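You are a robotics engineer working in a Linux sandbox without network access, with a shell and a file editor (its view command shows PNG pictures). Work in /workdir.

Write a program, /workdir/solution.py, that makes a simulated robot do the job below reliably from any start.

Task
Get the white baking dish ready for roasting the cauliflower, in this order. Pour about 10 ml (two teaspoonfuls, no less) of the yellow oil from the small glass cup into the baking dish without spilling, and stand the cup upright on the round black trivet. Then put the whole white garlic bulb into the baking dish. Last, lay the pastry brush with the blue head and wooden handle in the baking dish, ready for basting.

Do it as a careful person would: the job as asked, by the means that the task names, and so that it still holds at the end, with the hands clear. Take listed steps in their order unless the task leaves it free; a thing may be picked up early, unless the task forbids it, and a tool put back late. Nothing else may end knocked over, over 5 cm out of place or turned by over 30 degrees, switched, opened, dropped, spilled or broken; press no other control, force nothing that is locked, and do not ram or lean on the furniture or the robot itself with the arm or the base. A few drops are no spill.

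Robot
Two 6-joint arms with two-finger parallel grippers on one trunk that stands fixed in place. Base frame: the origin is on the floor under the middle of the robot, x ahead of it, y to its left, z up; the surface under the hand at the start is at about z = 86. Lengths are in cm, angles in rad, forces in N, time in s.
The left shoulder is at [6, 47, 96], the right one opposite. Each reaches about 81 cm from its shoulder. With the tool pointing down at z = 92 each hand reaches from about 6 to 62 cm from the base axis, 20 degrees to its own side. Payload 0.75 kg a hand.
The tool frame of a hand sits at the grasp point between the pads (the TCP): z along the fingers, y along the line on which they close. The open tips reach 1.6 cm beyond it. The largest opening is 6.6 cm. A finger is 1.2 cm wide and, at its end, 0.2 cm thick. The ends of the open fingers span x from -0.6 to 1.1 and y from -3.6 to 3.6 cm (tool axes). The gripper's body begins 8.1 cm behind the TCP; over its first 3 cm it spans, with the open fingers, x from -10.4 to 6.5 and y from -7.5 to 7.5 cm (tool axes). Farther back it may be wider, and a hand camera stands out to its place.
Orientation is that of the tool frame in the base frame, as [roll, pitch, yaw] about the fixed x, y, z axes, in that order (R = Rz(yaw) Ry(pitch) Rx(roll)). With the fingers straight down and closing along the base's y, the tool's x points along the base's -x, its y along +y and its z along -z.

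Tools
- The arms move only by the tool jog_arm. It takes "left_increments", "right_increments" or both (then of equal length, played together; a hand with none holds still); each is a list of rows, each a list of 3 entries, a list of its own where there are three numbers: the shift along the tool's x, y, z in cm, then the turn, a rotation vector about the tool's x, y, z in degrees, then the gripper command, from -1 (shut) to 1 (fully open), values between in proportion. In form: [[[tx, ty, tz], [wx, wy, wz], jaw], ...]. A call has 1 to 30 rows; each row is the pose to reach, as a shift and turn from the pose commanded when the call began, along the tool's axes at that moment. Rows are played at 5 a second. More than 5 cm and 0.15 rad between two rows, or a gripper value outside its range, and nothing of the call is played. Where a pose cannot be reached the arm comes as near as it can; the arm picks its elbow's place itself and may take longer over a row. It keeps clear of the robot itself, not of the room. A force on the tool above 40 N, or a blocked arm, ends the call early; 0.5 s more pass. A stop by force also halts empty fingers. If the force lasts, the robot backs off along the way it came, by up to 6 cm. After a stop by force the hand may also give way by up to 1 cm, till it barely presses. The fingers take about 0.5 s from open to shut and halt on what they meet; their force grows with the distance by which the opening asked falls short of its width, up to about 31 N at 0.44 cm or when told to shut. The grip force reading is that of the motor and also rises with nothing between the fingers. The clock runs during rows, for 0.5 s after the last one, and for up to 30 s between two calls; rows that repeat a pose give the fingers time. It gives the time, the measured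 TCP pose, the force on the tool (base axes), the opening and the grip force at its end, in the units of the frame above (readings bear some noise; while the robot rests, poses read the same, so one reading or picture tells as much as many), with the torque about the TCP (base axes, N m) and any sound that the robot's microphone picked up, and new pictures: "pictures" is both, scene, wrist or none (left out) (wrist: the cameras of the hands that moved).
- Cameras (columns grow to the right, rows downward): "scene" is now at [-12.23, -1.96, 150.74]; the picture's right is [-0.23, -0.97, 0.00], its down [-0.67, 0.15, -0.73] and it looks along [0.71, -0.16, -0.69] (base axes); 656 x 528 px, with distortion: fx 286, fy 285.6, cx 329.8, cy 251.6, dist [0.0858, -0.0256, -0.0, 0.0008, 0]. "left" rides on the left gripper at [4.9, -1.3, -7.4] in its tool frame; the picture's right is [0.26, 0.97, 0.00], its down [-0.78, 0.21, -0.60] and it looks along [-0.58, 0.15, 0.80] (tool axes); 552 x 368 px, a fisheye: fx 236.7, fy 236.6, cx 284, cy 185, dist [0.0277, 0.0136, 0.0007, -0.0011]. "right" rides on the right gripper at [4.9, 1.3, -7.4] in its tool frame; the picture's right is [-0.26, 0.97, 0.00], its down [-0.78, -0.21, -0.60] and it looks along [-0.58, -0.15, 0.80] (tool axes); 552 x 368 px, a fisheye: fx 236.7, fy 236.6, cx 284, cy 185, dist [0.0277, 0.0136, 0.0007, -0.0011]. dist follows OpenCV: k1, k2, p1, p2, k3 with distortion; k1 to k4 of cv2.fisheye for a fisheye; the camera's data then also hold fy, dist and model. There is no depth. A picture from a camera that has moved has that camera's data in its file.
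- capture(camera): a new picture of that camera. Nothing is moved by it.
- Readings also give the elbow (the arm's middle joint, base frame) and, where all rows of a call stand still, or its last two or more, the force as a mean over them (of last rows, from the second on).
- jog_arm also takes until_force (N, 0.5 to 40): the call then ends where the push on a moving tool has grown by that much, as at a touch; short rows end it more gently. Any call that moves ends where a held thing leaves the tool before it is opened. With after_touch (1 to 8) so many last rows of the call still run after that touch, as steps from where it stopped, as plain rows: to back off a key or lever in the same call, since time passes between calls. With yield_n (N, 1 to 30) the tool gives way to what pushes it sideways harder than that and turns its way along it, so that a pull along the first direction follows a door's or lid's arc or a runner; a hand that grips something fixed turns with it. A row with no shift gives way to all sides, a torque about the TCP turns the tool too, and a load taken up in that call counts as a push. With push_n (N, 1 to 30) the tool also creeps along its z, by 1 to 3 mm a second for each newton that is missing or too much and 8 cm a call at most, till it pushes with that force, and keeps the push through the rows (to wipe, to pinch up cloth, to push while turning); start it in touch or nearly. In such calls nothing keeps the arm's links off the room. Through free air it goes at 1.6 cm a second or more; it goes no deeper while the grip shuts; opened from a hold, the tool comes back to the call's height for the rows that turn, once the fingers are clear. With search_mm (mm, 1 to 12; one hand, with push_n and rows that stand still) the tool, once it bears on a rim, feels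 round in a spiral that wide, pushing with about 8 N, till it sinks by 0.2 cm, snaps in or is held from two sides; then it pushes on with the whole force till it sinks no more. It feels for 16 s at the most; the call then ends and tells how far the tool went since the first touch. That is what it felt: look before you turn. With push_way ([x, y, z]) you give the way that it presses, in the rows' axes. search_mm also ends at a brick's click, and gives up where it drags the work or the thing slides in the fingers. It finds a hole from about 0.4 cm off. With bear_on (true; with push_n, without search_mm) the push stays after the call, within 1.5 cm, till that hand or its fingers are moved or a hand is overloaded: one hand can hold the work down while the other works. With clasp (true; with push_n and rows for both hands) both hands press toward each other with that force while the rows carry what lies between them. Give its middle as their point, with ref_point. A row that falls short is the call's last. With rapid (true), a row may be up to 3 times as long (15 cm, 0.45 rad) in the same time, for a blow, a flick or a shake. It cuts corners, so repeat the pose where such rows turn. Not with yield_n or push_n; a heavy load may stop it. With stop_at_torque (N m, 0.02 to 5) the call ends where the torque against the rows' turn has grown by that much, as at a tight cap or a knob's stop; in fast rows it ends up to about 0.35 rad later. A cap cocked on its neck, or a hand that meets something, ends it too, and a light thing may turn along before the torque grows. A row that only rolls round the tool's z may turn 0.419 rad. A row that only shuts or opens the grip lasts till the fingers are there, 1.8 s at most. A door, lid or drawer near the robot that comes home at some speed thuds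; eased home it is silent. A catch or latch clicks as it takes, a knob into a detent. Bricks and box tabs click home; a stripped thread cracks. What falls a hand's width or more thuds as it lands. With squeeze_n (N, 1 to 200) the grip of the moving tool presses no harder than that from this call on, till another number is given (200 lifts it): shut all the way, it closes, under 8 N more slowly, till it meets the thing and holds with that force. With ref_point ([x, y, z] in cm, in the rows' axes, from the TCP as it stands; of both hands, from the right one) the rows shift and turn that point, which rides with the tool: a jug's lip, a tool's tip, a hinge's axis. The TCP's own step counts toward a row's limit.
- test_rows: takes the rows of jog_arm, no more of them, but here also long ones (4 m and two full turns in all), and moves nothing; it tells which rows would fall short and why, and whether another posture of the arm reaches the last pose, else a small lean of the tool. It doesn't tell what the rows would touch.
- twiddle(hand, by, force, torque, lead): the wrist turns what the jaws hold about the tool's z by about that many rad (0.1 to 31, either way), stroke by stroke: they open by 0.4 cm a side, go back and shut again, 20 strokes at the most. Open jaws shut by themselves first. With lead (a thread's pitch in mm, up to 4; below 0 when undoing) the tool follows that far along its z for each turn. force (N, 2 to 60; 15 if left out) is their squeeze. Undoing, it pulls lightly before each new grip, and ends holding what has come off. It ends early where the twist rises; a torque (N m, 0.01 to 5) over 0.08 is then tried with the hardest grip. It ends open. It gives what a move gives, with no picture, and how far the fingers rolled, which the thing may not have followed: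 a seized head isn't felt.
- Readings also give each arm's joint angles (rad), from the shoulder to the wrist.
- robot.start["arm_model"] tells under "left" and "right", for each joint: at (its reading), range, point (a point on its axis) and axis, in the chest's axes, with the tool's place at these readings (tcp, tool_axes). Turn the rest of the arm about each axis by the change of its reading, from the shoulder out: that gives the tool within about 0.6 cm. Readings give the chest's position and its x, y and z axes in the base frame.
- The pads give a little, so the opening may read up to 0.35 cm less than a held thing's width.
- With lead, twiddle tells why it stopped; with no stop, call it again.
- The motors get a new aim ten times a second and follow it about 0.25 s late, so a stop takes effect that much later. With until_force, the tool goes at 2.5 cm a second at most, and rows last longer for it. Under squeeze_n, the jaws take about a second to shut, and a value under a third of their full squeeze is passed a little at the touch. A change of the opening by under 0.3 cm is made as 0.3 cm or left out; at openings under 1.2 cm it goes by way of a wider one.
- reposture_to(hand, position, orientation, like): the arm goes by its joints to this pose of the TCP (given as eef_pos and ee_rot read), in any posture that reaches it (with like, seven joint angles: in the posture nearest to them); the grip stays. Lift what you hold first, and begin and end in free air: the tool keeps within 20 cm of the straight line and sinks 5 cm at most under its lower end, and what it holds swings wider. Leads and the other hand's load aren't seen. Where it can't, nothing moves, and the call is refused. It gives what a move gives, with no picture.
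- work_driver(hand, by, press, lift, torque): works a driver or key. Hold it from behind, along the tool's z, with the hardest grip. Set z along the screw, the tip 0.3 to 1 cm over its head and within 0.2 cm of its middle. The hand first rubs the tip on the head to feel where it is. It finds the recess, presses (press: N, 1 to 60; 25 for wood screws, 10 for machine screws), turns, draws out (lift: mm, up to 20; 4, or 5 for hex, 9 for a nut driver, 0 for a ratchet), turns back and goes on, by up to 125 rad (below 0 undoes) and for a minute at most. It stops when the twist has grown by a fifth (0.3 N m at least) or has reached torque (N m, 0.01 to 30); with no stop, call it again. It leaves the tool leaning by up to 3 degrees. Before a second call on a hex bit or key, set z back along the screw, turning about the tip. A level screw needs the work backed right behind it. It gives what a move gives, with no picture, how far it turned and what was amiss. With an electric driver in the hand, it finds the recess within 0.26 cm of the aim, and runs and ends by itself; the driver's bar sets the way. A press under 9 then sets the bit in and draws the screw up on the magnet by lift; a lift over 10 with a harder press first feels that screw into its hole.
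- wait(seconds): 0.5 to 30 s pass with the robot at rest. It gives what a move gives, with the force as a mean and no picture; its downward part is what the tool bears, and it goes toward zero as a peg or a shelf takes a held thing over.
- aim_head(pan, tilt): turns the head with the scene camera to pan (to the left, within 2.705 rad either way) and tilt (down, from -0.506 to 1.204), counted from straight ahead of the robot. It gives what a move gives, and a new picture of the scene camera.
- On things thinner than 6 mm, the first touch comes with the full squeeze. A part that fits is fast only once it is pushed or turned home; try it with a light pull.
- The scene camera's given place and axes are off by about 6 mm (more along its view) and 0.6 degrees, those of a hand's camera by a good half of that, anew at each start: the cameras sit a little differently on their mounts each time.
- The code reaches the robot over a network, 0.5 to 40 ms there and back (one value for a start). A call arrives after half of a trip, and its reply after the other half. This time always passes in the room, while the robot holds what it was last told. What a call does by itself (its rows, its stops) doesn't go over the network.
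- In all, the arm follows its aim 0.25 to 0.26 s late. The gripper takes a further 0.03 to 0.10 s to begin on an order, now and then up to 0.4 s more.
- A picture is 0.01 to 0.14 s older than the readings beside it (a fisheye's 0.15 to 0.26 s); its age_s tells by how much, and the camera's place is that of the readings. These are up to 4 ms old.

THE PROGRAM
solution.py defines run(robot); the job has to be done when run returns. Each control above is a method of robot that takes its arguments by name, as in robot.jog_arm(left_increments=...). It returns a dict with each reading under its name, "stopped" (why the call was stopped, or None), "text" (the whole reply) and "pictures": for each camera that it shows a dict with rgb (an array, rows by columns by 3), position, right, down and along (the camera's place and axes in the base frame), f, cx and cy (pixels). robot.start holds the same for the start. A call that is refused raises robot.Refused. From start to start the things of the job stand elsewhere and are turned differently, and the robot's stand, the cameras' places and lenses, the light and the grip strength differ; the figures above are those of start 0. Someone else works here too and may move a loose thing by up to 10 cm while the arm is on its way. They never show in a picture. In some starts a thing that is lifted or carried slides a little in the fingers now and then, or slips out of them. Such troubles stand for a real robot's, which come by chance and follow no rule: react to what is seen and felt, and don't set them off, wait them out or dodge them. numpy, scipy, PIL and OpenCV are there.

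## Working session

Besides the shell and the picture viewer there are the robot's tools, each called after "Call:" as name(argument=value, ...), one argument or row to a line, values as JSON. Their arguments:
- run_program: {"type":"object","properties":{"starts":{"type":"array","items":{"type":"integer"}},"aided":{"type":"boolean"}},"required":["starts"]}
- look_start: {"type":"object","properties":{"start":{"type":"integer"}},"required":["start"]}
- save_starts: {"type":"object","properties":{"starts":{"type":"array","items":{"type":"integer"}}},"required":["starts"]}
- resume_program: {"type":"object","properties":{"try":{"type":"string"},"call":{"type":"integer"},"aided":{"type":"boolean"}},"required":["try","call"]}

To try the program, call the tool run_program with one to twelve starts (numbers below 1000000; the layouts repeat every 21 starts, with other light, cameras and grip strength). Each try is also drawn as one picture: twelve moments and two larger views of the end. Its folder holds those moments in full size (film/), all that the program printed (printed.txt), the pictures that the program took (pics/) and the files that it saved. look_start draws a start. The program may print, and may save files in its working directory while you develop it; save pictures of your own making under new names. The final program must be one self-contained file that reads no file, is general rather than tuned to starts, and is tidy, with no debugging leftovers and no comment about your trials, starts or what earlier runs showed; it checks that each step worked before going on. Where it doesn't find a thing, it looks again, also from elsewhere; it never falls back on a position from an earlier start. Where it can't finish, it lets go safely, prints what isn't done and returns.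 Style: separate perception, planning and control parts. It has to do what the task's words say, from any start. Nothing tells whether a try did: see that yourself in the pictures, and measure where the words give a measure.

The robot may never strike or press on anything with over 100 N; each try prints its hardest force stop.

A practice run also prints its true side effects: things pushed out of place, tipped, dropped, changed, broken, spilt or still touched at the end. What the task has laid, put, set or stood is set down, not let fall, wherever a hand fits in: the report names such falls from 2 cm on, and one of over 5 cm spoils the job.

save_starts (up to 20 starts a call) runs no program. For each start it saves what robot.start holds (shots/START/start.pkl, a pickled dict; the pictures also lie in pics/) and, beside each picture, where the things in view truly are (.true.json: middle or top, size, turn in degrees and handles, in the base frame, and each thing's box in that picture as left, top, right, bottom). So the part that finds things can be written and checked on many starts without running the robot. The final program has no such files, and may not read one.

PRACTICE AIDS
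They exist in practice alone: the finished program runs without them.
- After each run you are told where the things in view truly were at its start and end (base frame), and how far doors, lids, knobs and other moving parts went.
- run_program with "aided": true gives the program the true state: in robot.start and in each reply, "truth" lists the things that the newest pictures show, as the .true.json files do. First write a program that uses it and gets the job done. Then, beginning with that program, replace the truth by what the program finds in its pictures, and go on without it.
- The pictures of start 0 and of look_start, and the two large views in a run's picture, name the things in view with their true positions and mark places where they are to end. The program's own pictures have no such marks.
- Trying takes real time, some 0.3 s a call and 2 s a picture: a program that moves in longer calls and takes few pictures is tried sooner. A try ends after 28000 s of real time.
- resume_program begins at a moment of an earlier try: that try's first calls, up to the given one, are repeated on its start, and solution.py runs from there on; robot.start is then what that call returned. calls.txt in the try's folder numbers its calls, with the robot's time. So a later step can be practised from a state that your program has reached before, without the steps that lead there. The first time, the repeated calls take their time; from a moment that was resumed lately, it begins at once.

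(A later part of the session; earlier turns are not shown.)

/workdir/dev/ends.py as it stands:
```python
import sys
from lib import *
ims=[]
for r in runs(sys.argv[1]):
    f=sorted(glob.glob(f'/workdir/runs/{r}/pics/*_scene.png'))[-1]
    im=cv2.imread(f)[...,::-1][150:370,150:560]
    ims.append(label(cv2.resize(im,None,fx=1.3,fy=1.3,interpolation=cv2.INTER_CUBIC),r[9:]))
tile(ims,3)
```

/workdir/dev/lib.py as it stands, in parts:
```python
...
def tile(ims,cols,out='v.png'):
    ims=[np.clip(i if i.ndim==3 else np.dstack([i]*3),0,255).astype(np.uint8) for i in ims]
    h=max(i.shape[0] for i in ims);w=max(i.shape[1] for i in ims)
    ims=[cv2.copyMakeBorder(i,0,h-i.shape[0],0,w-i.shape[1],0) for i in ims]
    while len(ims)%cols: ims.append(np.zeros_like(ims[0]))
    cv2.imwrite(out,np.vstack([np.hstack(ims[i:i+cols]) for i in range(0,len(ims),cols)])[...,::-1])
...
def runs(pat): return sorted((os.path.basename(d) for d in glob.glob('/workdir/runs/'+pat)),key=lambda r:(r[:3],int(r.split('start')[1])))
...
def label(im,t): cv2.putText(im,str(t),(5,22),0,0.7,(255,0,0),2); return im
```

Call:
run_program(
  starts=[630001,630002,630003,630004,630005,630006,630007,630008,630009,630010,630011,630012],
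)

```text
start 630001: the program ran to its end; ended at 267 s after 171 calls; force stops 0; side effects: none; picture: runs/060_start630001/film.png
truly, at the start (base frame, cm): glass oil cup middle [75.5, -28.5, 88.2], turned 64.0 degrees; baking dish middle [38.0, -6.0, 88.7], turned -90.0 degrees; trivet middle [54.5, -41.7, 86.9], turned 79.0 degrees; garlic bulb middle [38.2, -35.6, 88.6], turned -128.0 degrees; pastry brush middle [40.0, 20.0, 86.6], turned -10.0 degrees; hot plate dial middle [59.4, 50.5, 89.2], turned to -0.0 degrees (shut 0.0, open -240.0); seasoning dish middle [58.2, -26.8, 87.2], turned -91.0 degrees; steel pot middle [73.5, 53.5, 99.9], turned -90.0 degrees; pepper dish middle [58.8, -14.8, 87.2], turned -90.0 degrees; hot plate middle [73.4, 53.5, 89.7], turned -90.0 degrees; salt dish middle [59.0, -4.0, 87.2], turned -91.0 degrees
truly, at the end (base frame, cm): glass oil cup middle [55.0, -41.9, 90.0], turned 70.0 degrees; baking dish middle [38.0, -6.0, 88.7], turned -90.0 degrees; trivet middle [54.5, -41.7, 86.9], turned 79.0 degrees; garlic bulb middle [41.4, -11.8, 89.2], turned -103.0 degrees; pastry brush middle [33.5, -6.1, 87.2], turned 89.0 degrees; hot plate dial middle [59.4, 50.5, 89.2], turned to -0.0 degrees (shut 0.0, open -240.0); teaspoon middle [57.5, -63.0, 86.7], turned -86.0 degrees; steel pot middle [73.5, 53.5, 99.9], turned -90.0 degrees
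truly, parts that move: hot plate dial turns from 0 (shut) to -240 (open) degrees: -0 at the start, -0 to -0 on the way, -0 at the end
Poured about 13.1 ml.
Done.

start 630002: the program ran to its end; ended at 267 s after 167 calls; force stops 0; side effects: none; picture: runs/060_start630002/film.png
truly, at the start (base frame, cm): glass oil cup middle [73.3, -22.0, 88.2], turned -168.0 degrees; baking dish middle [33.3, -1.5, 88.7], turned -101.0 degrees; trivet middle [39.5, -45.3, 86.9], turned -45.0 degrees; garlic bulb middle [37.6, -23.1, 88.6], turned -83.0 degrees; pastry brush middle [39.5, 22.9, 86.6], turned -163.0 degrees; seasoning dish middle [58.2, -21.8, 87.2], turned -91.0 degrees; salt dish middle [59.0, 1.0, 87.2], turned -91.0 degrees; pepper dish middle [58.8, -9.8, 87.2], turned -90.0 degrees
truly, at the end (base frame, cm): glass oil cup middle [39.9, -45.1, 90.0], turned -140.0 degrees; baking dish middle [33.3, -1.5, 88.7], turned -101.0 degrees; trivet middle [39.5, -45.3, 86.9], turned -45.0 degrees; garlic bulb middle [35.0, -8.3, 89.2], turned -82.0 degrees; pastry brush middle [28.9, -0.8, 87.2], turned 78.0 degrees; hot plate dial middle [59.4, 55.5, 89.2], turned to -0.0 degrees (shut 0.0, open -240.0); teaspoon middle [57.5, -58.0, 86.7], turned -86.0 degrees; steel pot middle [73.5, 58.5, 99.9], turned -90.0 degrees; whisk middle [68.0, -71.5, 88.3], turned 2.0 degrees
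truly, parts that move: hot plate dial turns from 0 (shut) to -240 (open) degrees: -0 at the start, -0 to -0 on the way, -0 at the end
Poured about 10.9 ml.
Done.

start 630003: the program ran to its end; ended at 274 s after 178 calls; force stops 0; side effects: none; picture: runs/060_start630003/film.png
truly, at the start (base frame, cm): glass oil cup middle [73.1, -24.3, 88.2], turned -148.0 degrees; baking dish middle [37.9, -0.7, 88.7], turned -86.0 degrees; trivet middle [54.7, -42.9, 86.9], turned -177.0 degrees; garlic bulb middle [38.2, -35.4, 88.6], turned 175.0 degrees; pastry brush middle [46.8, 27.6, 86.6], turned -155.0 degrees; hot plate dial middle [59.4, 50.5, 89.2], turned to -0.0 degrees (shut 0.0, open -240.0); seasoning dish middle [58.2, -26.9, 87.2], turned -91.0 degrees; pepper dish middle [58.8, -14.8, 87.2], turned -90.0 degrees; salt dish middle [59.0, -4.0, 87.2], turned -91.0 degrees
truly, at the end (base frame, cm): glass oil cup middle [54.9, -42.8, 90.0], turned -147.0 degrees; baking dish middle [37.9, -0.7, 88.7], turned -86.0 degrees; trivet middle [54.7, -42.9, 86.9], turned -177.0 degrees; garlic bulb middle [41.5, -6.3, 89.2], turned -157.0 degrees; pastry brush middle [33.3, -0.8, 87.2], turned 92.0 degrees; hot plate dial middle [59.4, 50.5, 89.2], turned to -0.0 degrees (shut 0.0, open -240.0); teaspoon middle [57.5, -63.0, 86.7], turned -86.0 degrees; steel pot middle [73.5, 53.5, 99.9], turned -90.0 degrees
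truly, parts that move: hot plate dial turns from 0 (shut) to -240 (open) degrees: -0 at the start, -0 to -0 on the way, -0 at the end
Poured about 11.5 ml.
Done.

start 630004: the program ran to its end; ended at 293 s after 180 calls; force stops 0; side effects: none; picture: runs/060_start630004/film.png
truly, at the start (base frame, cm): glass oil cup middle [74.1, -18.3, 88.2], turned 172.0 degrees; baking dish middle [35.5, 10.4, 88.7], turned -174.0 degrees; trivet middle [36.5, -36.1, 86.9], turned 33.0 degrees; garlic bulb middle [35.8, -16.8, 88.6], turned -123.0 degrees; pastry brush middle [47.6, 36.7, 86.6], turned 139.0 degrees; teaspoon middle [57.5, -53.0, 86.7], turned -86.0 degrees; salt dish middle [59.0, 6.0, 87.2], turned -91.0 degrees; pepper dish middle [58.8, -4.8, 87.2], turned -90.0 degrees
truly, at the end (base frame, cm): glass oil cup middle [37.0, -36.5, 90.0], turned 106.0 degrees; baking dish middle [35.5, 10.4, 88.7], turned -174.0 degrees; trivet middle [36.5, -36.1, 86.9], turned 33.0 degrees; garlic bulb middle [30.3, 6.0, 89.2], turned -102.0 degrees; pastry brush middle [34.6, 17.1, 87.2], turned 4.0 degrees; hot plate dial middle [59.4, 60.5, 89.2], turned to -0.0 degrees (shut 0.0, open -240.0); teaspoon middle [57.5, -53.0, 86.7], turned -86.0 degrees; whisk middle [68.0, -66.5, 88.3], turned 2.0 degrees; steel pot middle [73.5, 63.5, 99.9], turned -90.0 degrees
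truly, parts that move: hot plate dial turns from 0 (shut) to -240 (open) degrees: -0 at the start, -0 to -0 on the way, -0 at the end
Poured about 11.1 ml.
Setback: the brush is no longer where it was.
Done.

start 630005: the program ran to its end; ended at 280 s after 179 calls; force stops 0; side effects: none; picture: runs/060_start630005/film.png
truly, at the start (base frame, cm): glass oil cup middle [74.3, -26.7, 88.2], turned -59.0 degrees; baking dish middle [37.1, -2.6, 88.7], turned 113.0 degrees; trivet middle [52.2, -40.7, 86.9], turned 179.0 degrees; garlic bulb middle [38.7, -27.6, 88.6], turned 3.0 degrees; pastry brush middle [43.2, 28.6, 86.6], turned 128.0 degrees; salt dish middle [59.0, -4.0, 87.2], turned -91.0 degrees; seasoning dish middle [58.2, -26.8, 87.2], turned -91.0 degrees; pepper dish middle [58.8, -14.8, 87.2], turned -90.0 degrees
truly, at the end (base frame, cm): glass oil cup middle [52.4, -40.5, 90.0], turned -47.0 degrees; baking dish middle [37.1, -2.6, 88.7], turned 113.0 degrees; trivet middle [52.2, -40.7, 86.9], turned 179.0 degrees; garlic bulb middle [38.5, 4.4, 89.2], turned 26.0 degrees; pastry brush middle [33.0, -4.7, 87.2], turned 112.0 degrees; hot plate dial middle [59.4, 50.5, 89.2], turned to -0.0 degrees (shut 0.0, open -240.0); teaspoon middle [57.5, -63.0, 86.7], turned -86.0 degrees; steel pot middle [73.5, 53.5, 99.9], turned -90.0 degrees
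truly, parts that move: hot plate dial turns from 0 (shut) to -240 (open) degrees: -0 at the start, -0 to -0 on the way, -0 at the end
Poured about 11.0 ml.
Done.

start 630006: the program ran to its end; ended at 290 s after 188 calls; force stops 0; side effects: none; picture: runs/060_start630006/film.png
truly, at the start (base frame, cm): glass oil cup middle [77.2, -23.5, 88.2], turned 100.0 degrees; baking dish middle [35.4, -1.2, 88.7], turned 0.0 degrees; trivet middle [32.6, -44.8, 86.9], turned 13.0 degrees; garlic bulb middle [32.0, -21.3, 88.6], turned -163.0 degrees; pastry brush middle [30.7, 30.9, 86.6], turned 6.0 degrees; seasoning dish middle [58.2, -21.8, 87.2], turned -91.0 degrees; pepper dish middle [58.8, -9.8, 87.2], turned -90.0 degrees; salt dish middle [59.0, 1.0, 87.2], turned -91.0 degrees
truly, at the end (base frame, cm): glass oil cup middle [32.8, -44.9, 90.0], turned 162.0 degrees; baking dish middle [35.4, -1.2, 88.7], turned 0.0 degrees; trivet middle [32.6, -44.8, 86.9], turned 13.0 degrees; garlic bulb middle [29.4, -4.6, 89.2], turned -149.0 degrees; pastry brush middle [35.2, 3.1, 87.2], turned 0.0 degrees; hot plate dial middle [59.4, 55.5, 89.2], turned to -0.0 degrees (shut 0.0, open -240.0); teaspoon middle [57.5, -58.0, 86.7], turned -86.0 degrees; steel pot middle [73.5, 58.5, 99.9], turned -90.0 degrees; whisk middle [68.0, -71.5, 88.3], turned 2.0 degrees
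truly, parts that move: hot plate dial turns from 0 (shut) to -240 (open) degrees: -0 at the start, -0 to -0 on the way, -0 at the end
Poured about 11.0 ml.
Setback: the brush is no longer where it was.
Done.

start 630007: the program ran to its end; ended at 270 s after 180 calls; force stops 0; side effects: none; picture: runs/060_start630007/film.png
truly, at the start (base frame, cm): glass oil cup middle [69.8, -26.6, 88.2], turned 34.0 degrees; baking dish middle [35.4, -9.8, 88.7], turned 1.0 degrees; trivet middle [34.8, -50.0, 86.9], turned -5.0 degrees; garlic bulb middle [38.6, -29.1, 88.6], turned 160.0 degrees; pastry brush middle [46.4, 23.7, 86.6], turned 20.0 degrees; hot plate dial middle [59.4, 50.5, 89.2], turned to -0.0 degrees (shut 0.0, open -240.0); steel pot middle [73.5, 53.5, 99.9], turned -90.0 degrees; seasoning dish middle [58.2, -26.8, 87.2], turned -91.0 degrees; hot plate middle [73.4, 53.5, 89.7], turned -90.0 degrees; pepper dish middle [58.8, -14.8, 87.2], turned -90.0 degrees
truly, at the end (base frame, cm): glass oil cup middle [35.2, -50.3, 90.0], turned -29.0 degrees; baking dish middle [35.4, -9.5, 88.7], turned 2.0 degrees; trivet middle [34.8, -50.0, 86.9], turned -4.0 degrees; garlic bulb middle [29.4, -12.7, 89.2], turned -174.0 degrees; pastry brush middle [35.2, -5.1, 87.2], turned -2.0 degrees; hot plate dial middle [59.4, 50.5, 89.2], turned to -0.0 degrees (shut 0.0, open -240.0); teaspoon middle [57.5, -63.0, 86.7], turned -86.0 degrees; steel pot middle [73.5, 53.5, 99.9], turned -90.0 degrees; hot plate middle [73.4, 53.5, 89.7], turned -90.0 degrees
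truly, parts that move: hot plate dial turns from 0 (shut) to -240 (open) degrees: -0 at the start, -0 to -0 on the way, -0 at the end
Poured about 12.0 ml.
Done.

start 630008: the program ran to its end; ended at 273 s after 180 calls; force stops 0; side effects: none; picture: runs/060_start630008/film.png
truly, at the start (base frame, cm): glass oil cup middle [72.7, -23.3, 88.2], turned -14.0 degrees; baking dish middle [34.9, -8.9, 88.7], turned 174.0 degrees; trivet middle [41.8, -47.2, 86.9], turned -14.0 degrees; garlic bulb middle [33.6, -28.2, 88.6], turned 72.0 degrees; pastry brush middle [43.1, 18.0, 86.6], turned 161.0 degrees; hot plate dial middle [59.4, 50.5, 89.2], turned to -0.0 degrees (shut 0.0, open -240.0); seasoning dish middle [58.2, -26.9, 87.2], turned -91.0 degrees; steel pot middle [73.5, 53.5, 99.9], turned -90.0 degrees; pepper dish middle [58.8, -14.8, 87.2], turned -90.0 degrees; hot plate middle [73.4, 53.5, 89.7], turned -90.0 degrees
truly, at the end (base frame, cm): glass oil cup middle [42.3, -47.2, 90.0], turned 2.0 degrees; baking dish middle [34.9, -8.9, 88.7], turned 174.0 degrees; trivet middle [41.8, -47.2, 86.9], turned -14.0 degrees; garlic bulb middle [29.0, -11.5, 89.2], turned 94.0 degrees; pastry brush middle [35.2, -4.3, 87.2], turned 173.0 degrees; hot plate dial middle [59.4, 50.5, 89.2], turned to -0.0 degrees (shut 0.0, open -240.0); teaspoon middle [57.5, -63.0, 86.7], turned -86.0 degrees; steel pot middle [73.5, 53.5, 99.9], turned -90.0 degrees
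truly, parts that move: hot plate dial turns from 0 (shut) to -240 (open) degrees: -0 at the start, -0 to -0 on the way, -0 at the end
Poured about 11.5 ml.
Done.

start 630009: the program ran to its end; ended at 279 s after 180 calls; force stops 0; side effects: none; picture: runs/060_start630009/film.png
truly, at the start (base frame, cm): glass oil cup middle [78.8, -28.2, 88.2], turned 127.0 degrees; baking dish middle [36.2, -12.8, 88.7], turned 174.0 degrees; trivet middle [41.0, -50.5, 86.9], turned -9.0 degrees; garlic bulb middle [34.5, -30.3, 88.6], turned -168.0 degrees; pastry brush middle [34.5, 28.2, 86.6], turned -82.0 degrees; hot plate dial middle [59.4, 50.5, 89.2], turned to -0.0 degrees (shut 0.0, open -240.0); steel pot middle [73.5, 53.5, 99.9], turned -90.0 degrees; seasoning dish middle [58.2, -26.8, 87.2], turned -91.0 degrees; pepper dish middle [58.8, -14.8, 87.2], turned -90.0 degrees; hot plate middle [73.4, 53.5, 89.7], turned -90.0 degrees; salt dish middle [59.0, -4.0, 87.2], turned -91.0 degrees
truly, at the end (base frame, cm): glass oil cup middle [41.8, -50.7, 90.0], turned 68.0 degrees; baking dish middle [36.2, -12.8, 88.7], turned 174.0 degrees; trivet middle [41.0, -50.5, 86.9], turned -9.0 degrees; garlic bulb middle [29.5, -15.6, 89.2], turned -148.0 degrees; pastry brush middle [36.1, -8.5, 87.2], turned 177.0 degrees; hot plate dial middle [59.4, 50.5, 89.2], turned to -0.0 degrees (shut 0.0, open -240.0); teaspoon middle [57.5, -63.0, 86.7], turned -86.0 degrees; steel pot middle [73.5, 53.5, 99.9], turned -90.0 degrees
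truly, parts that move: hot plate dial turns from 0 (shut) to -240 (open) degrees: -0 at the start, -0 to -0 on the way, -0 at the end
Poured about 11.8 ml.
Done.

start 630010: the program ran to its end; ended at 280 s after 182 calls; force stops 0; side effects: none; picture: runs/060_start630010/film.png
truly, at the start (base frame, cm): glass oil cup middle [68.8, -24.1, 88.2], turned 179.0 degrees; baking dish middle [34.5, 4.5, 88.7], turned -2.0 degrees; trivet middle [42.1, -39.1, 86.9], turned 171.0 degrees; garlic bulb middle [30.7, -15.1, 88.6], turned -101.0 degrees; pastry brush middle [40.2, 30.0, 86.6], turned 159.0 degrees; salt dish middle [59.0, 1.0, 87.2], turned -91.0 degrees; teaspoon middle [57.5, -58.0, 86.7], turned -86.0 degrees; pepper dish middle [58.8, -9.8, 87.2], turned -90.0 degrees
truly, at the end (base frame, cm): glass oil cup middle [42.6, -39.3, 90.0], turned 178.0 degrees; baking dish middle [34.5, 4.5, 88.7], turned -2.0 degrees; trivet middle [42.1, -39.1, 86.9], turned 171.0 degrees; garlic bulb middle [28.8, 0.6, 89.2], turned -88.0 degrees; pastry brush middle [34.3, 8.4, 87.2], turned 180.0 degrees; hot plate dial middle [59.4, 55.5, 89.2], turned to -0.0 degrees (shut 0.0, open -240.0); teaspoon middle [57.5, -58.0, 86.7], turned -86.0 degrees; steel pot middle [73.5, 58.5, 99.9], turned -90.0 degrees; whisk middle [68.0, -71.5, 88.3], turned 2.0 degrees
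truly, parts that move: hot plate dial turns from 0 (shut) to -240 (open) degrees: -0 at the start, -0 to -0 on the way, -0 at the end
Poured about 12.0 ml.
Done.

start 630011: the program ran to its end; ended at 319 s after 185 calls; force stops 0; side effects: none; picture: runs/060_start630011/film.png
truly, at the start (base frame, cm): glass oil cup middle [68.4, -10.6, 88.2], turned -23.0 degrees; baking dish middle [40.8, 11.9, 88.7], turned -89.0 degrees; trivet middle [38.9, -30.5, 86.9], turned -87.0 degrees; garlic bulb middle [30.7, -11.4, 88.6], turned 26.0 degrees; pastry brush middle [36.7, 36.1, 86.6], turned 2.0 degrees; salt dish middle [59.0, 11.0, 87.2], turned -91.0 degrees; teaspoon middle [57.5, -48.0, 86.7], turned -86.0 degrees; pepper dish middle [58.8, 0.2, 87.2], turned -90.0 degrees
truly, at the end (base frame, cm): glass oil cup middle [39.2, -30.4, 90.0], turned 21.0 degrees; baking dish middle [40.8, 11.9, 88.7], turned -89.0 degrees; trivet middle [38.9, -30.5, 86.9], turned -87.0 degrees; garlic bulb middle [37.7, 6.3, 89.2], turned 29.0 degrees; pastry brush middle [45.3, 11.2, 87.2], turned 92.0 degrees; teaspoon middle [57.5, -48.0, 86.7], turned -86.0 degrees; hot plate dial middle [59.4, 65.5, 89.2], turned to -0.0 degrees (shut 0.0, open -240.0); whisk middle [68.0, -61.5, 88.3], turned 2.0 degrees
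truly, parts that move: hot plate dial turns from 0 (shut) to -240 (open) degrees: -0 at the start, -0 to -0 on the way, -0 at the end
Poured about 12.4 ml.
Done.

start 630012: the program ran to its end; ended at 298 s after 195 calls; force stops 0; side effects: none; picture: runs/060_start630012/film.png
truly, at the start (base frame, cm): glass oil cup middle [73.1, -34.8, 88.2], turned -82.0 degrees; baking dish middle [42.5, -4.7, 88.7], turned 87.0 degrees; trivet middle [36.8, -45.4, 86.9], turned 167.0 degrees; garlic bulb middle [47.5, -28.1, 88.6], turned 145.0 degrees; pastry brush middle [45.6, 24.0, 86.6], turned -102.0 degrees; hot plate dial middle [64.4, 50.5, 89.2], turned to -0.0 degrees (shut 0.0, open -240.0); seasoning dish middle [63.2, -26.8, 87.2], turned -91.0 degrees; steel pot middle [78.5, 53.5, 99.9], turned -90.0 degrees; pepper dish middle [63.8, -14.8, 87.2], turned -90.0 degrees; hot plate middle [78.4, 53.5, 89.7], turned -90.0 degrees
truly, at the end (base frame, cm): glass oil cup middle [37.3, -45.4, 90.0], turned -108.0 degrees; baking dish middle [42.5, -4.7, 88.7], turned 87.0 degrees; trivet middle [36.8, -45.4, 86.9], turned 167.0 degrees; garlic bulb middle [46.3, -10.3, 89.2], turned 163.0 degrees; pastry brush middle [38.5, -3.7, 87.2], turned 88.0 degrees; hot plate dial middle [64.4, 50.5, 89.2], turned to -0.0 degrees (shut 0.0, open -240.0); teaspoon middle [62.5, -63.0, 86.7], turned -86.0 degrees
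truly, parts that move: hot plate dial turns from 0 (shut) to -240 (open) degrees: -0 at the start, -0 to -0 on the way, -0 at the end
Poured about 11.7 ml.
Setback: the brush is no longer where it was.
Done.
```

```bash
cd /workdir/dev; python ends.py '060_*'; ls -la v.png; ls ../runs/060_start630001 ../runs/060_start630001/film; ls ../runs/060_start630001/pics | wc -l
```

```text
-rw-r--r-- 1 agent agent 2614257 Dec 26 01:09 v.png
../runs/060_start630001:
calls.txt
film
film.png
pics
printed.txt
solution.py

../runs/060_start630001/film:
00_0s.png
01_30s.png
02_75s.png
03_103s.png
04_119s.png
05_139s.png
06_153s.png
07_196s.png
08_217s.png
09_229s.png
10_254s.png
11_267s.png
190
```

View /workdir/dev/v.png

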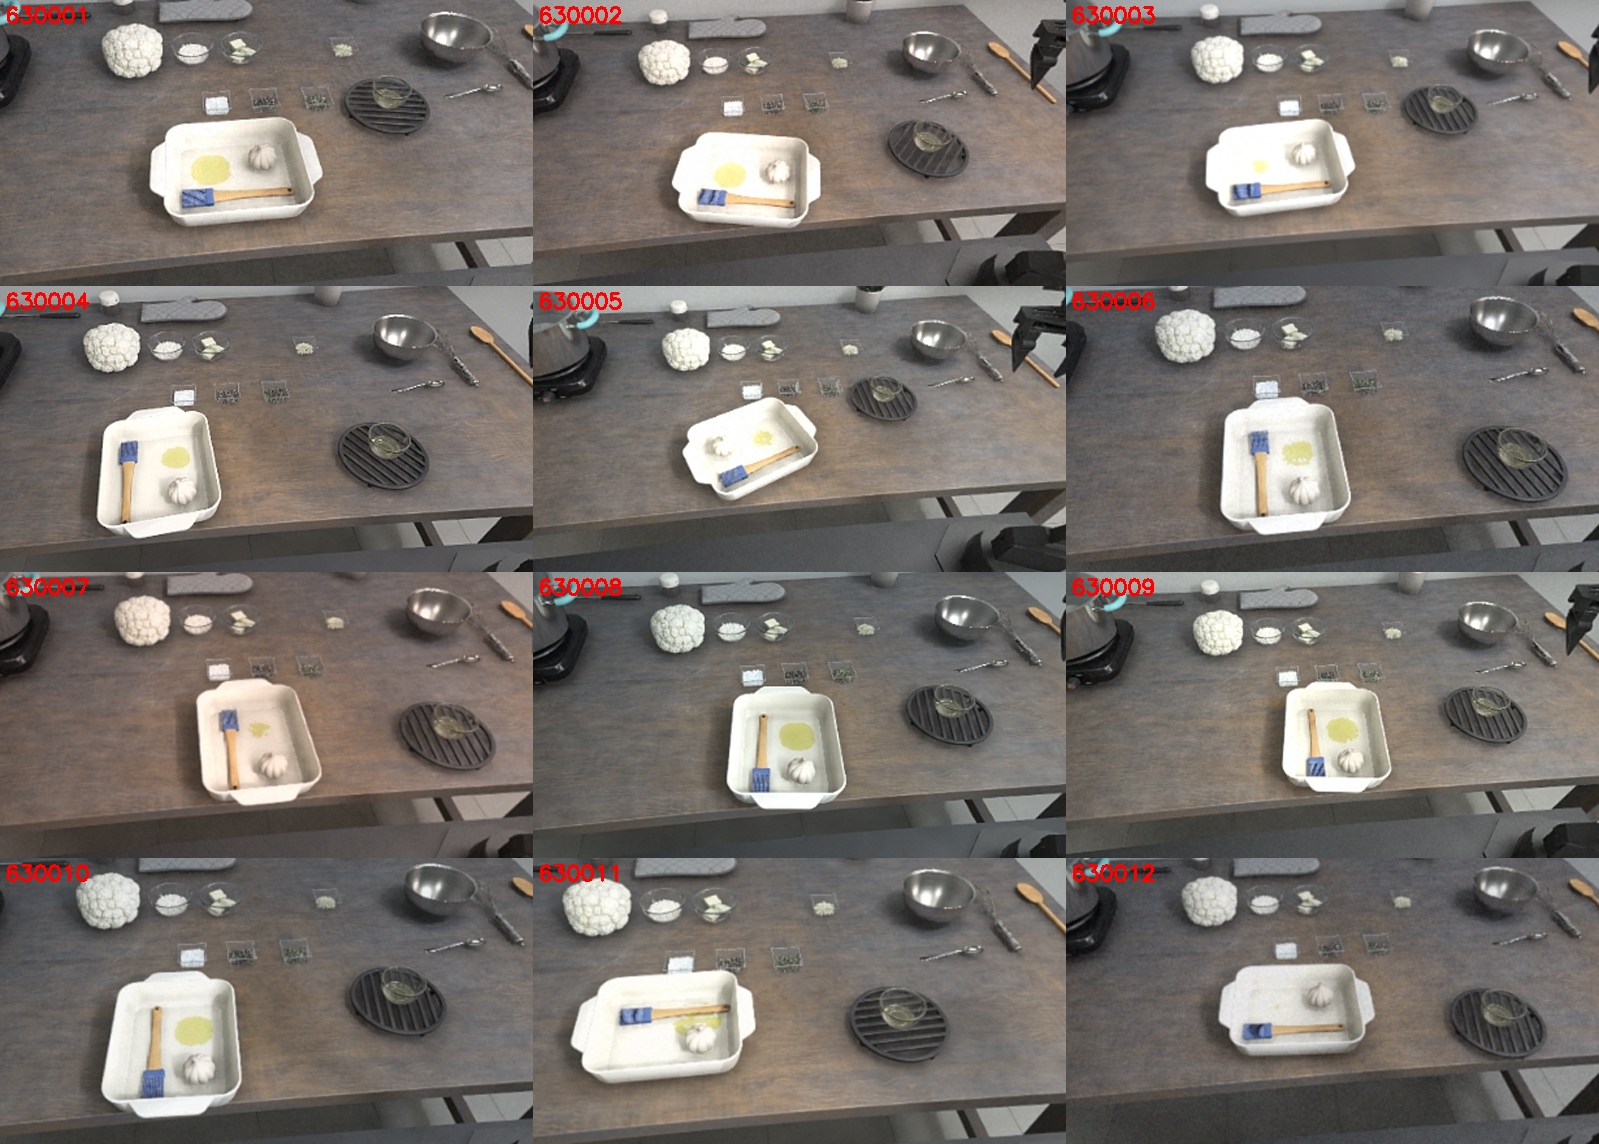

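View /workdir/runs/060_start630001/film.png

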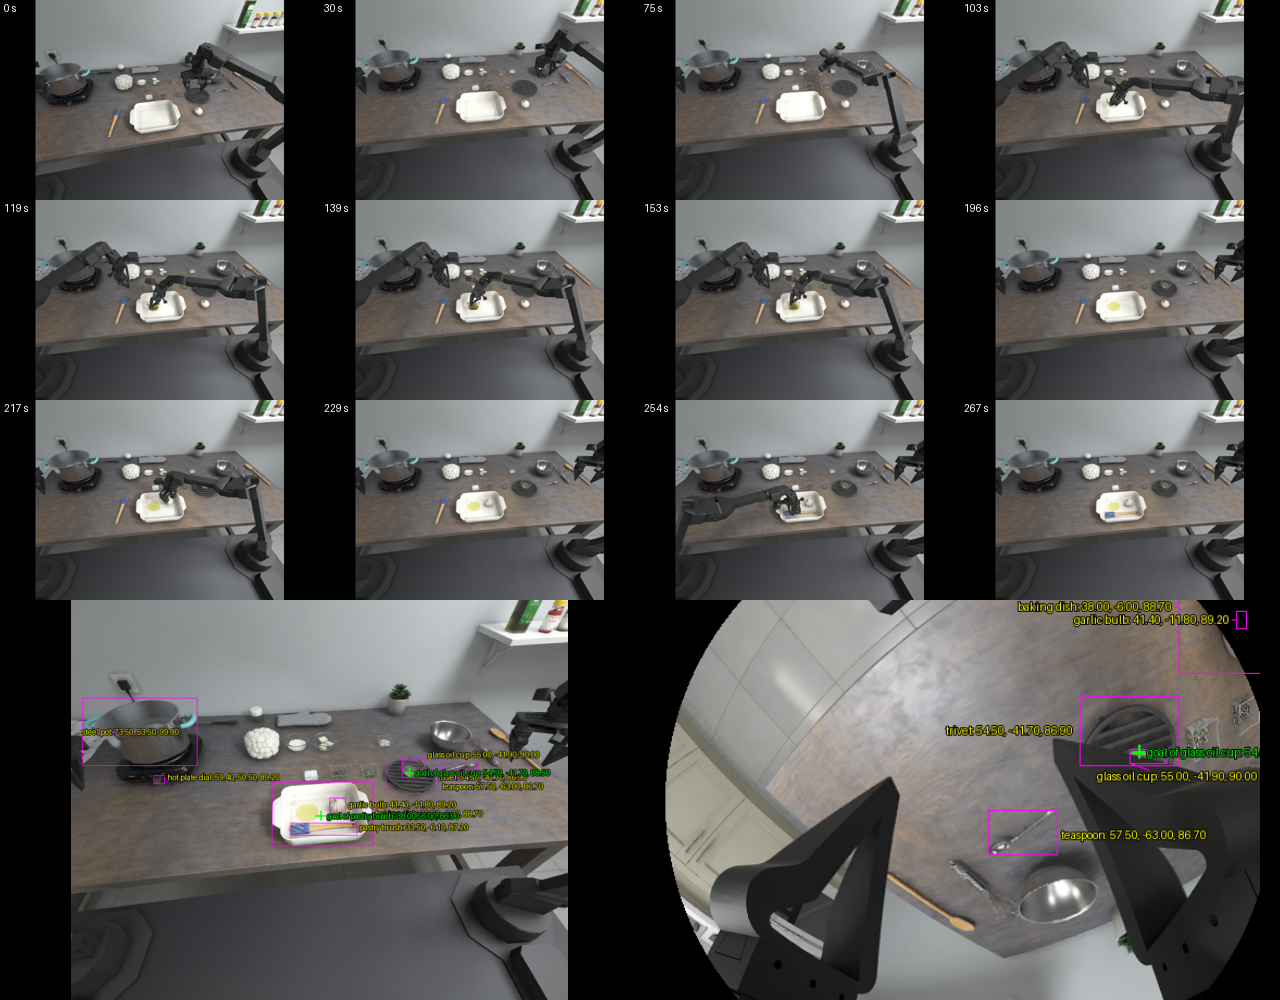

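```bash
cd /workdir/dev; cat lib.py | head -60; ls; ls ../runs/060_start630012/pics | grep png | tr '\n' ' '; grep -n "def measure_puddle" -B12 -A60 src/c_finders.py
```

```text
import glob,pickle,sys,time,json,os
for _f in sorted(glob.glob('/workdir/dev/src/*.py')): exec(compile(open(_f).read(),_f,'exec'))
np.set_printoptions(precision=2,suppress=True,linewidth=200)
def records(run,name='rec.pkl'):
    f=open(f'/workdir/runs/{run}/{name}','rb'); out=[]
    while True:
        try: out.append(pickle.load(f))
        except (EOFError,pickle.UnpicklingError): return out
def truth(rep,name):
    for t in rep.get('truth',[]):
        if t['name']==name: return t
def viewof(rep,name):
    return name,Camera(rep['pictures'][name]),None if name=='scene' else np.array(rep[name+'_joint angles'])[JOINTS]
def tile(ims,cols,out='v.png'):
    ims=[np.clip(i if i.ndim==3 else np.dstack([i]*3),0,255).astype(np.uint8) for i in ims]
    h=max(i.shape[0] for i in ims);w=max(i.shape[1] for i in ims)
    ims=[cv2.copyMakeBorder(i,0,h-i.shape[0],0,w-i.shape[1],0) for i in ims]
    while len(ims)%cols: ims.append(np.zeros_like(ims[0]))
    cv2.imwrite(out,np.vstack([np.hstack(ims[i:i+cols]) for i in range(0,len(ims),cols)])[...,::-1])
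def survey(run):
    """calibrated views of a run: list of (tag,name,camera,truths,call)"""
    R=records(run); st=R[0][4]; K={h:Kinematics(st,h) for h in ('right','left')}; cal=Calibration(K)
    caps=[];last={}
    for n,name,tag,kw,rep in R:
        last={**last,**rep}
        if name=='capture': caps.append((n,tag,kw['camera'],last))
    f=f'/workdir/runs/{run}/cal.npy'
    if os.path.exists(f): cal.values=np.load(f)
    else:
        print(run,cal.fit([viewof(rep,c) for n,tag,c,rep in caps if tag=='cal'])); np.save(f,cal.values)
    out=[];T={}
    for n,tag,c,rep in caps:
        v=viewof(rep,c); v[1].pose=cal.true_pose(*v); T={**T,**{t['name']:t for t in rep.get('truth',[])}}
        if c!='scene': v[1].tool=K[c].forward(v[2]+cal.joint_offsets(c))
        out.append((tag,c,v[1],T,n))
    return out
def runs(pat): return sorted((os.path.basename(d) for d in glob.glob('/workdir/runs/'+pat)),key=lambda r:(r[:3],int(r.split('start')[1])))
def finds(run):
    return records(run,'finds.pkl')
def dots(im,c,pts,col=(255,0,0),s=1):
    for u in c.project(pts): cv2.circle(im,(int(u[0]*s),int(u[1]*s)),1,col,-1)
def label(im,t): cv2.putText(im,str(t),(5,22),0,0.7,(255,0,0),2); return im
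a29.py
a33.py
area.npy
ba.py
ba2.txt
ba6.txt
ba_005_start0.pkl
ba_005_start2.pkl
ba_005_start6.pkl
base.py
base2.py
cal0.py
cam.py
cupv.py
dm.py
e1.py
e2.py
e3.py
e4.py
e5.py
e6.py
e6h.py
e7.py
ed.py
ends.py
fake.py
fb.py
final_045.py
final_054.py
final_060.py
fitm.py
g1.py
g2.py
g3.py
g4.py
g5.py
harness.py
hc.py
hc2.py
hc3.py
hc4.py
held.py
held2.py
hr.py
kin.py
lastpud.py
lay.py
lev.py
lib.py
list.py
m0.png
m1.png
marg.py
mc.py
mcg.py
mk.py
mont.py
mv.pkl
mv1.py
mv2.npy
mv2.py
mv3.py
mv4.py
p1.npy
p1.py
pud.py
pud2.py
pud3.py
pud4.py
pud5.py
pud6.py
pud7.py
pud8.py
pud9.py
reg.py
reg2.py
res.py
sil.pkl
sil.py
sil2.py
src
src_027
src_037
src_039
src_042
src_045
src_054
src_060
sw.py
sw2.py
sw3.py
t.py
t1.py
t10.py
t2.py
t3.py
t4.py
t5.py
t6.py
t7.py
t8.py
t9.py
tf.py
tp.py
tp2.py
tv.py
tv2.py
tv3.py
tv4.py
tv5.py
tv6.py
v.png
v1.py
v2.png
v2.py
v3.py
x_alarm.py
x_br.py
x_f0.py
x_f1.py
x_flow.py
x_flow2.py
x_none.py
x_p1.py
x_plan.py
x_pour.py
x_spill.py
x_state.py
x_survey.py
x_swing.py
x_tight.py
x_under.py
000_left.png 000_right.png 000_scene.png 003_scene.png 004_scene.png 006_left.png 009_left.png 011_left.png 014_left.png 016_left.png 019_left.png 023_right.png 025_right.png 028_right.png 030_right.png 033_right.png 035_right.png 038_right.png 040_right.png 043_scene.png 044_scene.png 045_scene.png 047_right.png 050_right.png 052_right.png 057_right.png 060_right.png 064_scene.png 065_right.png 067_scene.png 069_scene.png 071_left.png 072_scene.png 073_right.png 074_scene.png 076_left.png 077_scene.png 078_right.png 079_scene.png 081_left.png 082_scene.png 083_right.png 084_scene.png 086_left.png 087_scene.png 088_right.png 089_scene.png 091_left.png 092_scene.png 093_right.png 094_scene.png 096_left.png 097_scene.png 098_right.png 099_scene.png 101_left.png 102_scene.png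 103_right.png 104_scene.png 106_left.png 107_scene.png 108_right.png 109_scene.png 111_left.png 112_scene.png 113_right.png 114_scene.png 116_left.png 117_scene.png 118_right.png 119_scene.png 121_left.png 122_scene.png 123_right.png 124_scene.png 126_left.png 127_scene.png 128_right.png 129_scene.png 131_left.png 132_scene.png 133_right.png 139_scene.png 140_right.png 142_right.png 144_scene.png 146_scene.png 153_scene.png 155_right.png 157_scene.png 158_scene.png 160_right.png 162_right.png 165_right.png 171_scene.png 173_scene.png 178_scene.png 179_scene.png 180_scene.png 181_scene.png 184_left.png 186_left.png 190_scene.png 191_scene.png 194_left.png 196_left.png 201_left.png 204_scene.png 206_scene.png 211_scene.png 212_scene.png 186-        axes = swings(changes)
187-        points = np.einsum("nij,pj->npi", axes, rim - pinch) + pinch + changes[:, None, 2:]
188-        seen_from_above = ((eye - points[:, 0]) * axes[:, :, 2]).sum(1) > 1.0
189-        pixels = camera.project(expected.place(points))
190-        lengths = np.clip(np.linalg.norm(pixels - np.roll(pixels, 1, 1), axis=-1), 1e-3, 25)
191-        return seen_from_above * np.average(camera.sample(ridge, expected.place(points)), 1, lengths)
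192-
193-    change, quality = scatter(score, [6, 12, 0.6, 0.3, 0.4])
194-    swing = swings(change[None])[0]
195-    return expected @ Pose(pinch + change[2:] - swing @ pinch, swing) if quality > 0.18 else None
196-
197-
198:def measure_puddle(camera, spot, cup):
199-    """The volume (ml) of the puddle near the spot; None if the cup and the hands hide too much of the place."""
200-    yellow = np.where(camera.black | camera.covered(cup.place(cup_surface(0.5))), np.nan, camera.yellow)
201-    ring, surface = circle(1.0, 72), DISH_FLOOR_Z + OIL_FILM / 2
202-    around = camera.sample(yellow, (at_height(spot, surface) + 5 * ring)[None], np.nan)
203-    if np.isfinite(around).mean() < 0.3:
204-        return None
205-    yellow = np.clip(yellow - np.clip(np.nanpercentile(around, 20), -0.1, 0.1), 0.03, 0.3)
206-
207-    def score(circles):
208-        middles, radii = at_height(circles[:, None], surface), circles[:, 2, None, None]
209-        return contrast(camera, yellow, middles + ring * (radii - 0.3), middles + ring * (radii + 0.3), 0.2)
210-
211-    circles = np.array([[*(spot[:2] + shift), radius] for shift in product(np.arange(-2, 2.1, 0.25), repeat=2)
212-                        for radius in np.arange(1.0, 7.0, 0.2)])
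213-    (*middle, radius), quality = climb(score, circles[score(circles).argmax()], [0.12, 0.12, 0.1])
214-    radii = np.arange(radius / 2, radius + 1.5, 0.04)
215-    rays = camera.sample(yellow, at_height(middle, surface) + ring[:, None] * radii[:, None], np.nan)
216-    steps = np.nan_to_num(rays[:, :-8] - rays[:, 8:])
217-    edge = radii[4 + steps.argmax(1)][steps.max(1) > 0.08]
218-    return math.pi * float(np.median(edge)) ** 2 * OIL_FILM if quality > 0.2 and len(edge) > 8 else 0.0
219-
220-
221-def guess_garlic_places(camera, dish, near=None, faintest=0.25):
222-    """Places of small white round things beside the dish, the one with the most garlic-like tint first."""
223-    grid, middle = search_grid(near, 16, 0.25), (GARLIC_WAIST + 0.3) * UP
224-    points = grid.points(TABLE_Z) + middle
225-    white = np.clip(camera.sample(camera.bright, points), 0.1, 0.7)
226-    score = ring_mean(white, 0, GARLIC_RADIUS - 0.3, grid.cell) - ring_mean(white, 3.4, 4.4, grid.cell)
227-    places = at_height(peaks(blurred(score, 1) * beside_dish(camera, dish, points), grid, faintest, 3), TABLE_Z)
228-    tint, disc = camera.warm - 3 * camera.green, np.r_[circle(0.7, 16), circle(1.4, 16)] + middle
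229-    return sorted(places, key=lambda place: -np.median(camera.sample(tint, (place + disc)[None])))
230-
231-
232-def find_garlic(camera, near, dish):
233-    """The garlic's pose in a close picture from above, or None. It is round and, unlike a heap of salt, smooth."""
234-    edge, grain = circle(1.0, 54), np.abs(blurred(camera.bright, 0.7) - blurred(camera.bright, 2.5))
235-
236-    def score(places):
237-        waists = at_height(places, TABLE_Z + GARLIC_WAIST)[:, None]
238-        return contrast(camera, camera.bright, waists + edge * (GARLIC_RADIUS - 0.35),
239-                        waists + edge * (GARLIC_RADIUS + 0.05), 0.5)
240-
241-    for guess in guess_garlic_places(camera, dish, near, faintest=0.1):
242-        place, quality = climb(score, guess[:2], [0.2, 0.2], rounds=3, width=5)
243-        skin = at_height(place, TABLE_Z + GARLIC_WAIST) + np.array([0.6, 1.0, 1.4, 1.8])[:, None, None] * edge
244-        if quality - 8 * np.median(camera.sample(grain, skin)) > 0.38:
245-            return lying_at(place, 0)
246-    return None
247-
248-
249-def find_garlic_in_dish(camera, dish):
250-    """Its place, or None. White on white, it shows as a cluster of edges that run every way."""
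251-    grid = Grid.around(dish.position, 14, 0.2)
252-    points = grid.points(DISH_FLOOR_Z + 0.7)
253-    way, clarity = edges(camera.sample(np.log(camera.rgb[..., 0] + 8), points), 0.02)
254-    clarity *= camera.sample(eroded((camera.yellow < 0.2) & ~camera.black, 5), points)
255-    clarity *= inside_dish(dish, camera.crossing(points, DISH_RIM_Z)) > 1.2
256-    disc = ring_kernel(0, GARLIC_RADIUS, grid.cell)
257-    aligned = np.abs(fftconvolve(clarity * way ** 2, disc, "same"))
258-    found = peaks(fftconvolve(clarity, disc, "same") - aligned, grid, 0.37, 5)
```

```bash
cd /workdir/dev; cat lastpud.py; grep -n "OIL_FILM" src/*.py | head -3; python - <<'E'
from lib import *
import re
ims=[]
for r in runs('060_*'):
    d=f'/workdir/runs/{r}/pics/'
    fs=sorted(os.listdir(d))
    nums=[(int(f[:3]),f[4:-4]) for f in fs if f.endswith('png')]
    S=set(nums)
    last=[n for n,c in nums if c=='left' and (n+1,'scene') in S and (n+2,'right') in S and n>10][-1]
    im=cv2.imread(d+f'{last:03d}_left.png')[...,::-1].copy()
    ims.append(label(im,r[-6:]))
tile(ims,3)
E
```

```text
import sys
from lib import *
ims=[]
for r in sys.argv[1:]:
    names=sorted(os.path.basename(f) for f in glob.glob(f'/workdir/runs/{r}/pics/*.png'))
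    idx=[i for i in range(len(names)-2) if 'left' in names[i] and 'scene' in names[i+1] and 'right' in names[i+2] and int(names[i][:3])>60 and int(names[i+2][:3])-int(names[i][:3])==2]
    for i in (idx[-1],):
        im=cv2.imread(f'/workdir/runs/{r}/pics/{names[i]}')[...,::-1][20:220,130:430]
        ims.append(label(cv2.resize(im,None,fx=1.6,fy=1.6,interpolation=cv2.INTER_CUBIC),r[9:]+' '+names[i][:3]))
tile(ims,3)
src/a_geometry.py:33:OIL_FILM = 0.218  # depth of the puddle that running oil makes on the dish's floor
src/c_finders.py:201:    ring, surface = circle(1.0, 72), DISH_FLOOR_Z + OIL_FILM / 2
src/c_finders.py:218:    return math.pi * float(np.median(edge)) ** 2 * OIL_FILM if quality > 0.2 and len(edge) > 8 else 0.0
```

View /workdir/dev/v.png

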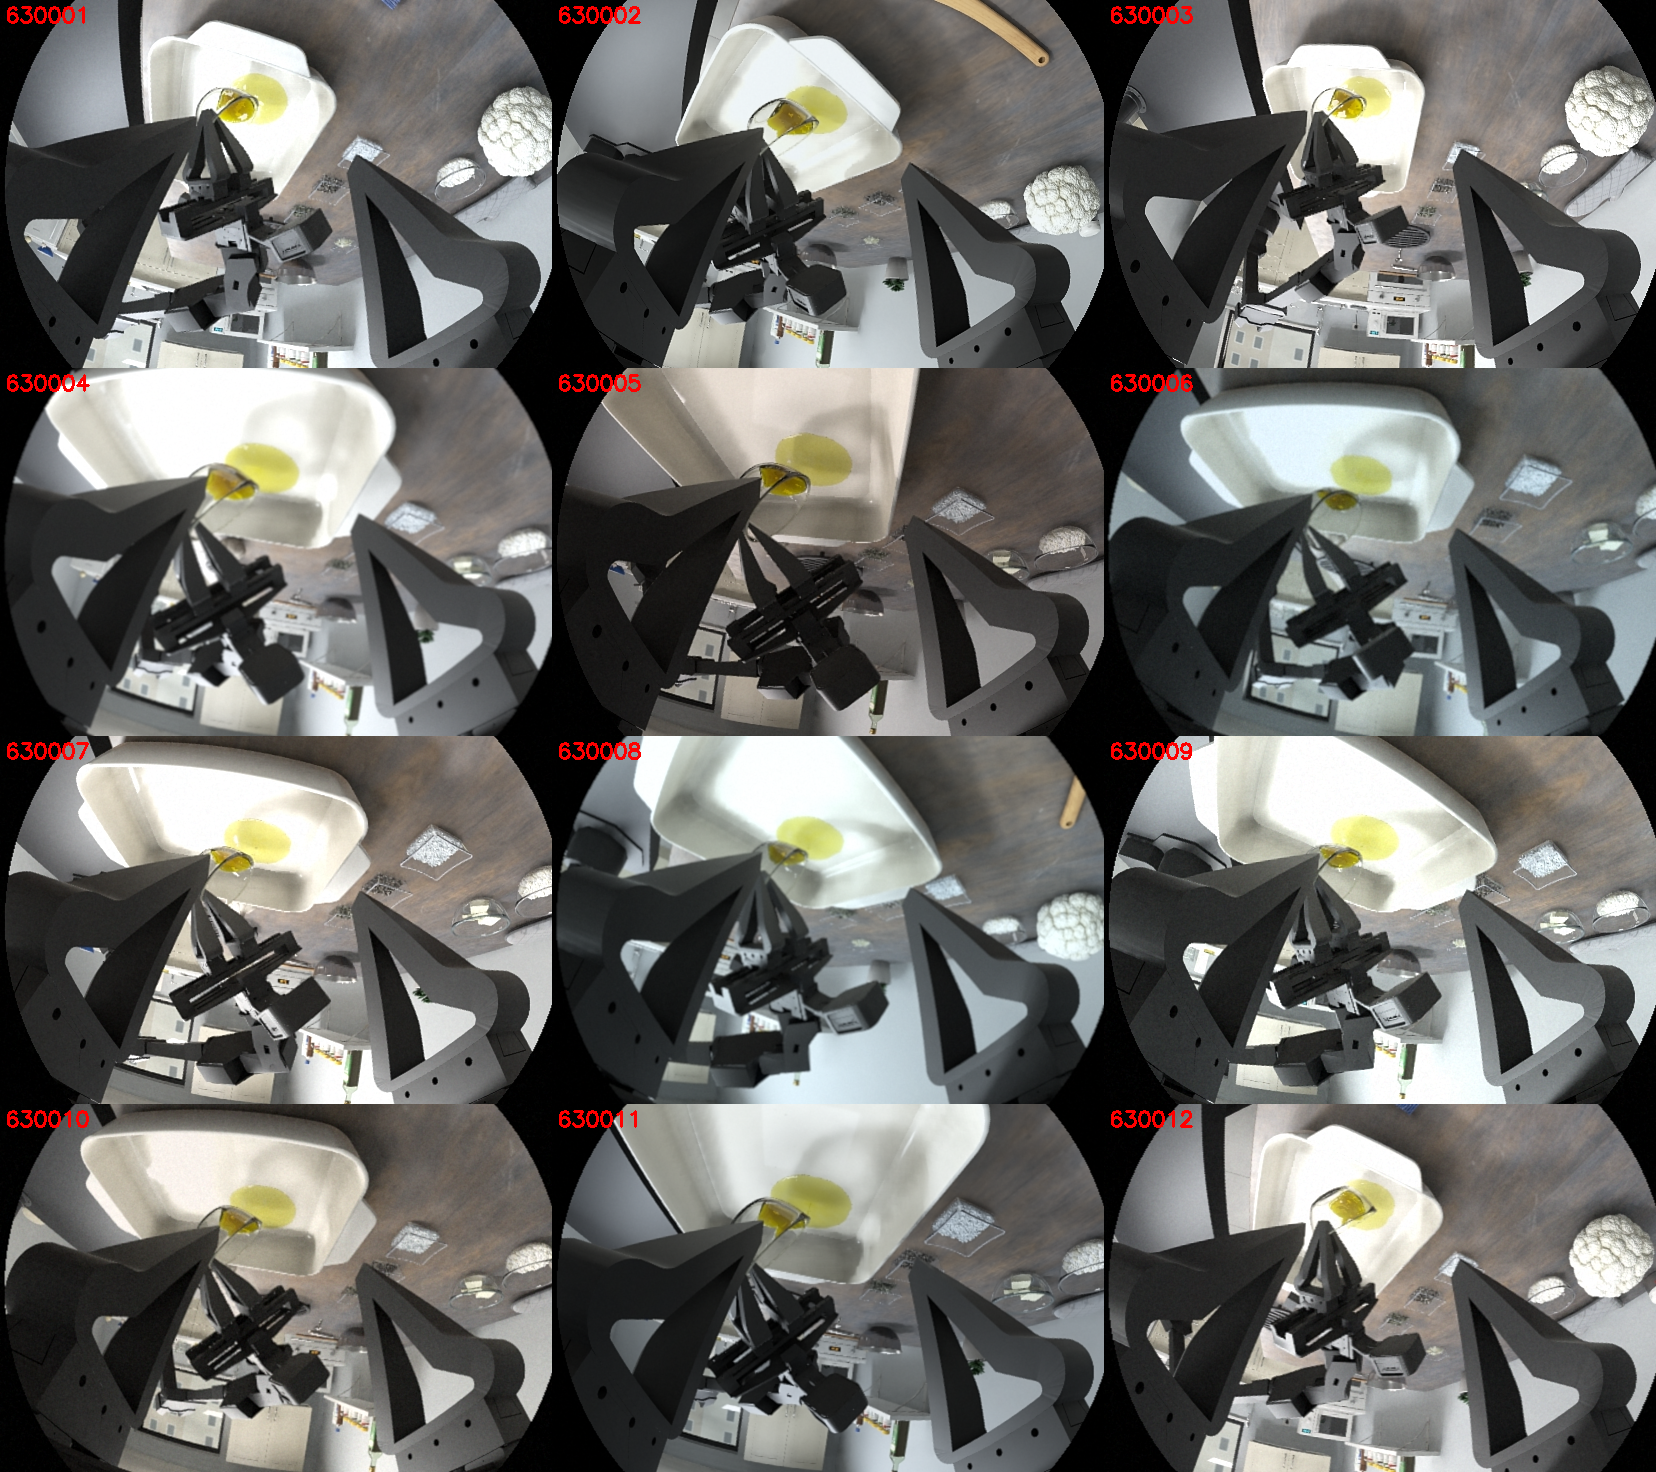

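```bash
cd /workdir/dev; python - <<'E'
from lib import *
ims=[]
for r in ['060_start630003','060_start630005','060_start630007','060_start630012']:
    d=f'/workdir/runs/{r}/pics/'
    nums=[(int(f[:3]),f[4:-4]) for f in sorted(os.listdir(d)) if f.endswith('png')]
    L=[n for n,c in nums if c=='left'][-1]
    R=[n for n,c in nums if c=='right'][-1]
    S=[n for n,c in nums if c=='scene']
    for n,c in ((R,'right'),(L,'left'),(S[-2],'scene')):
        im=cv2.imread(d+f'{n:03d}_{c}.png')[...,::-1].copy()
        if c=='scene': im=cv2.resize(im[150:334,190:466],None,fx=2,fy=2)
        ims.append(label(im,f'{r[-6:]} {n} {c}'))
tile(ims,3)
E
```

```text
(no output)
```

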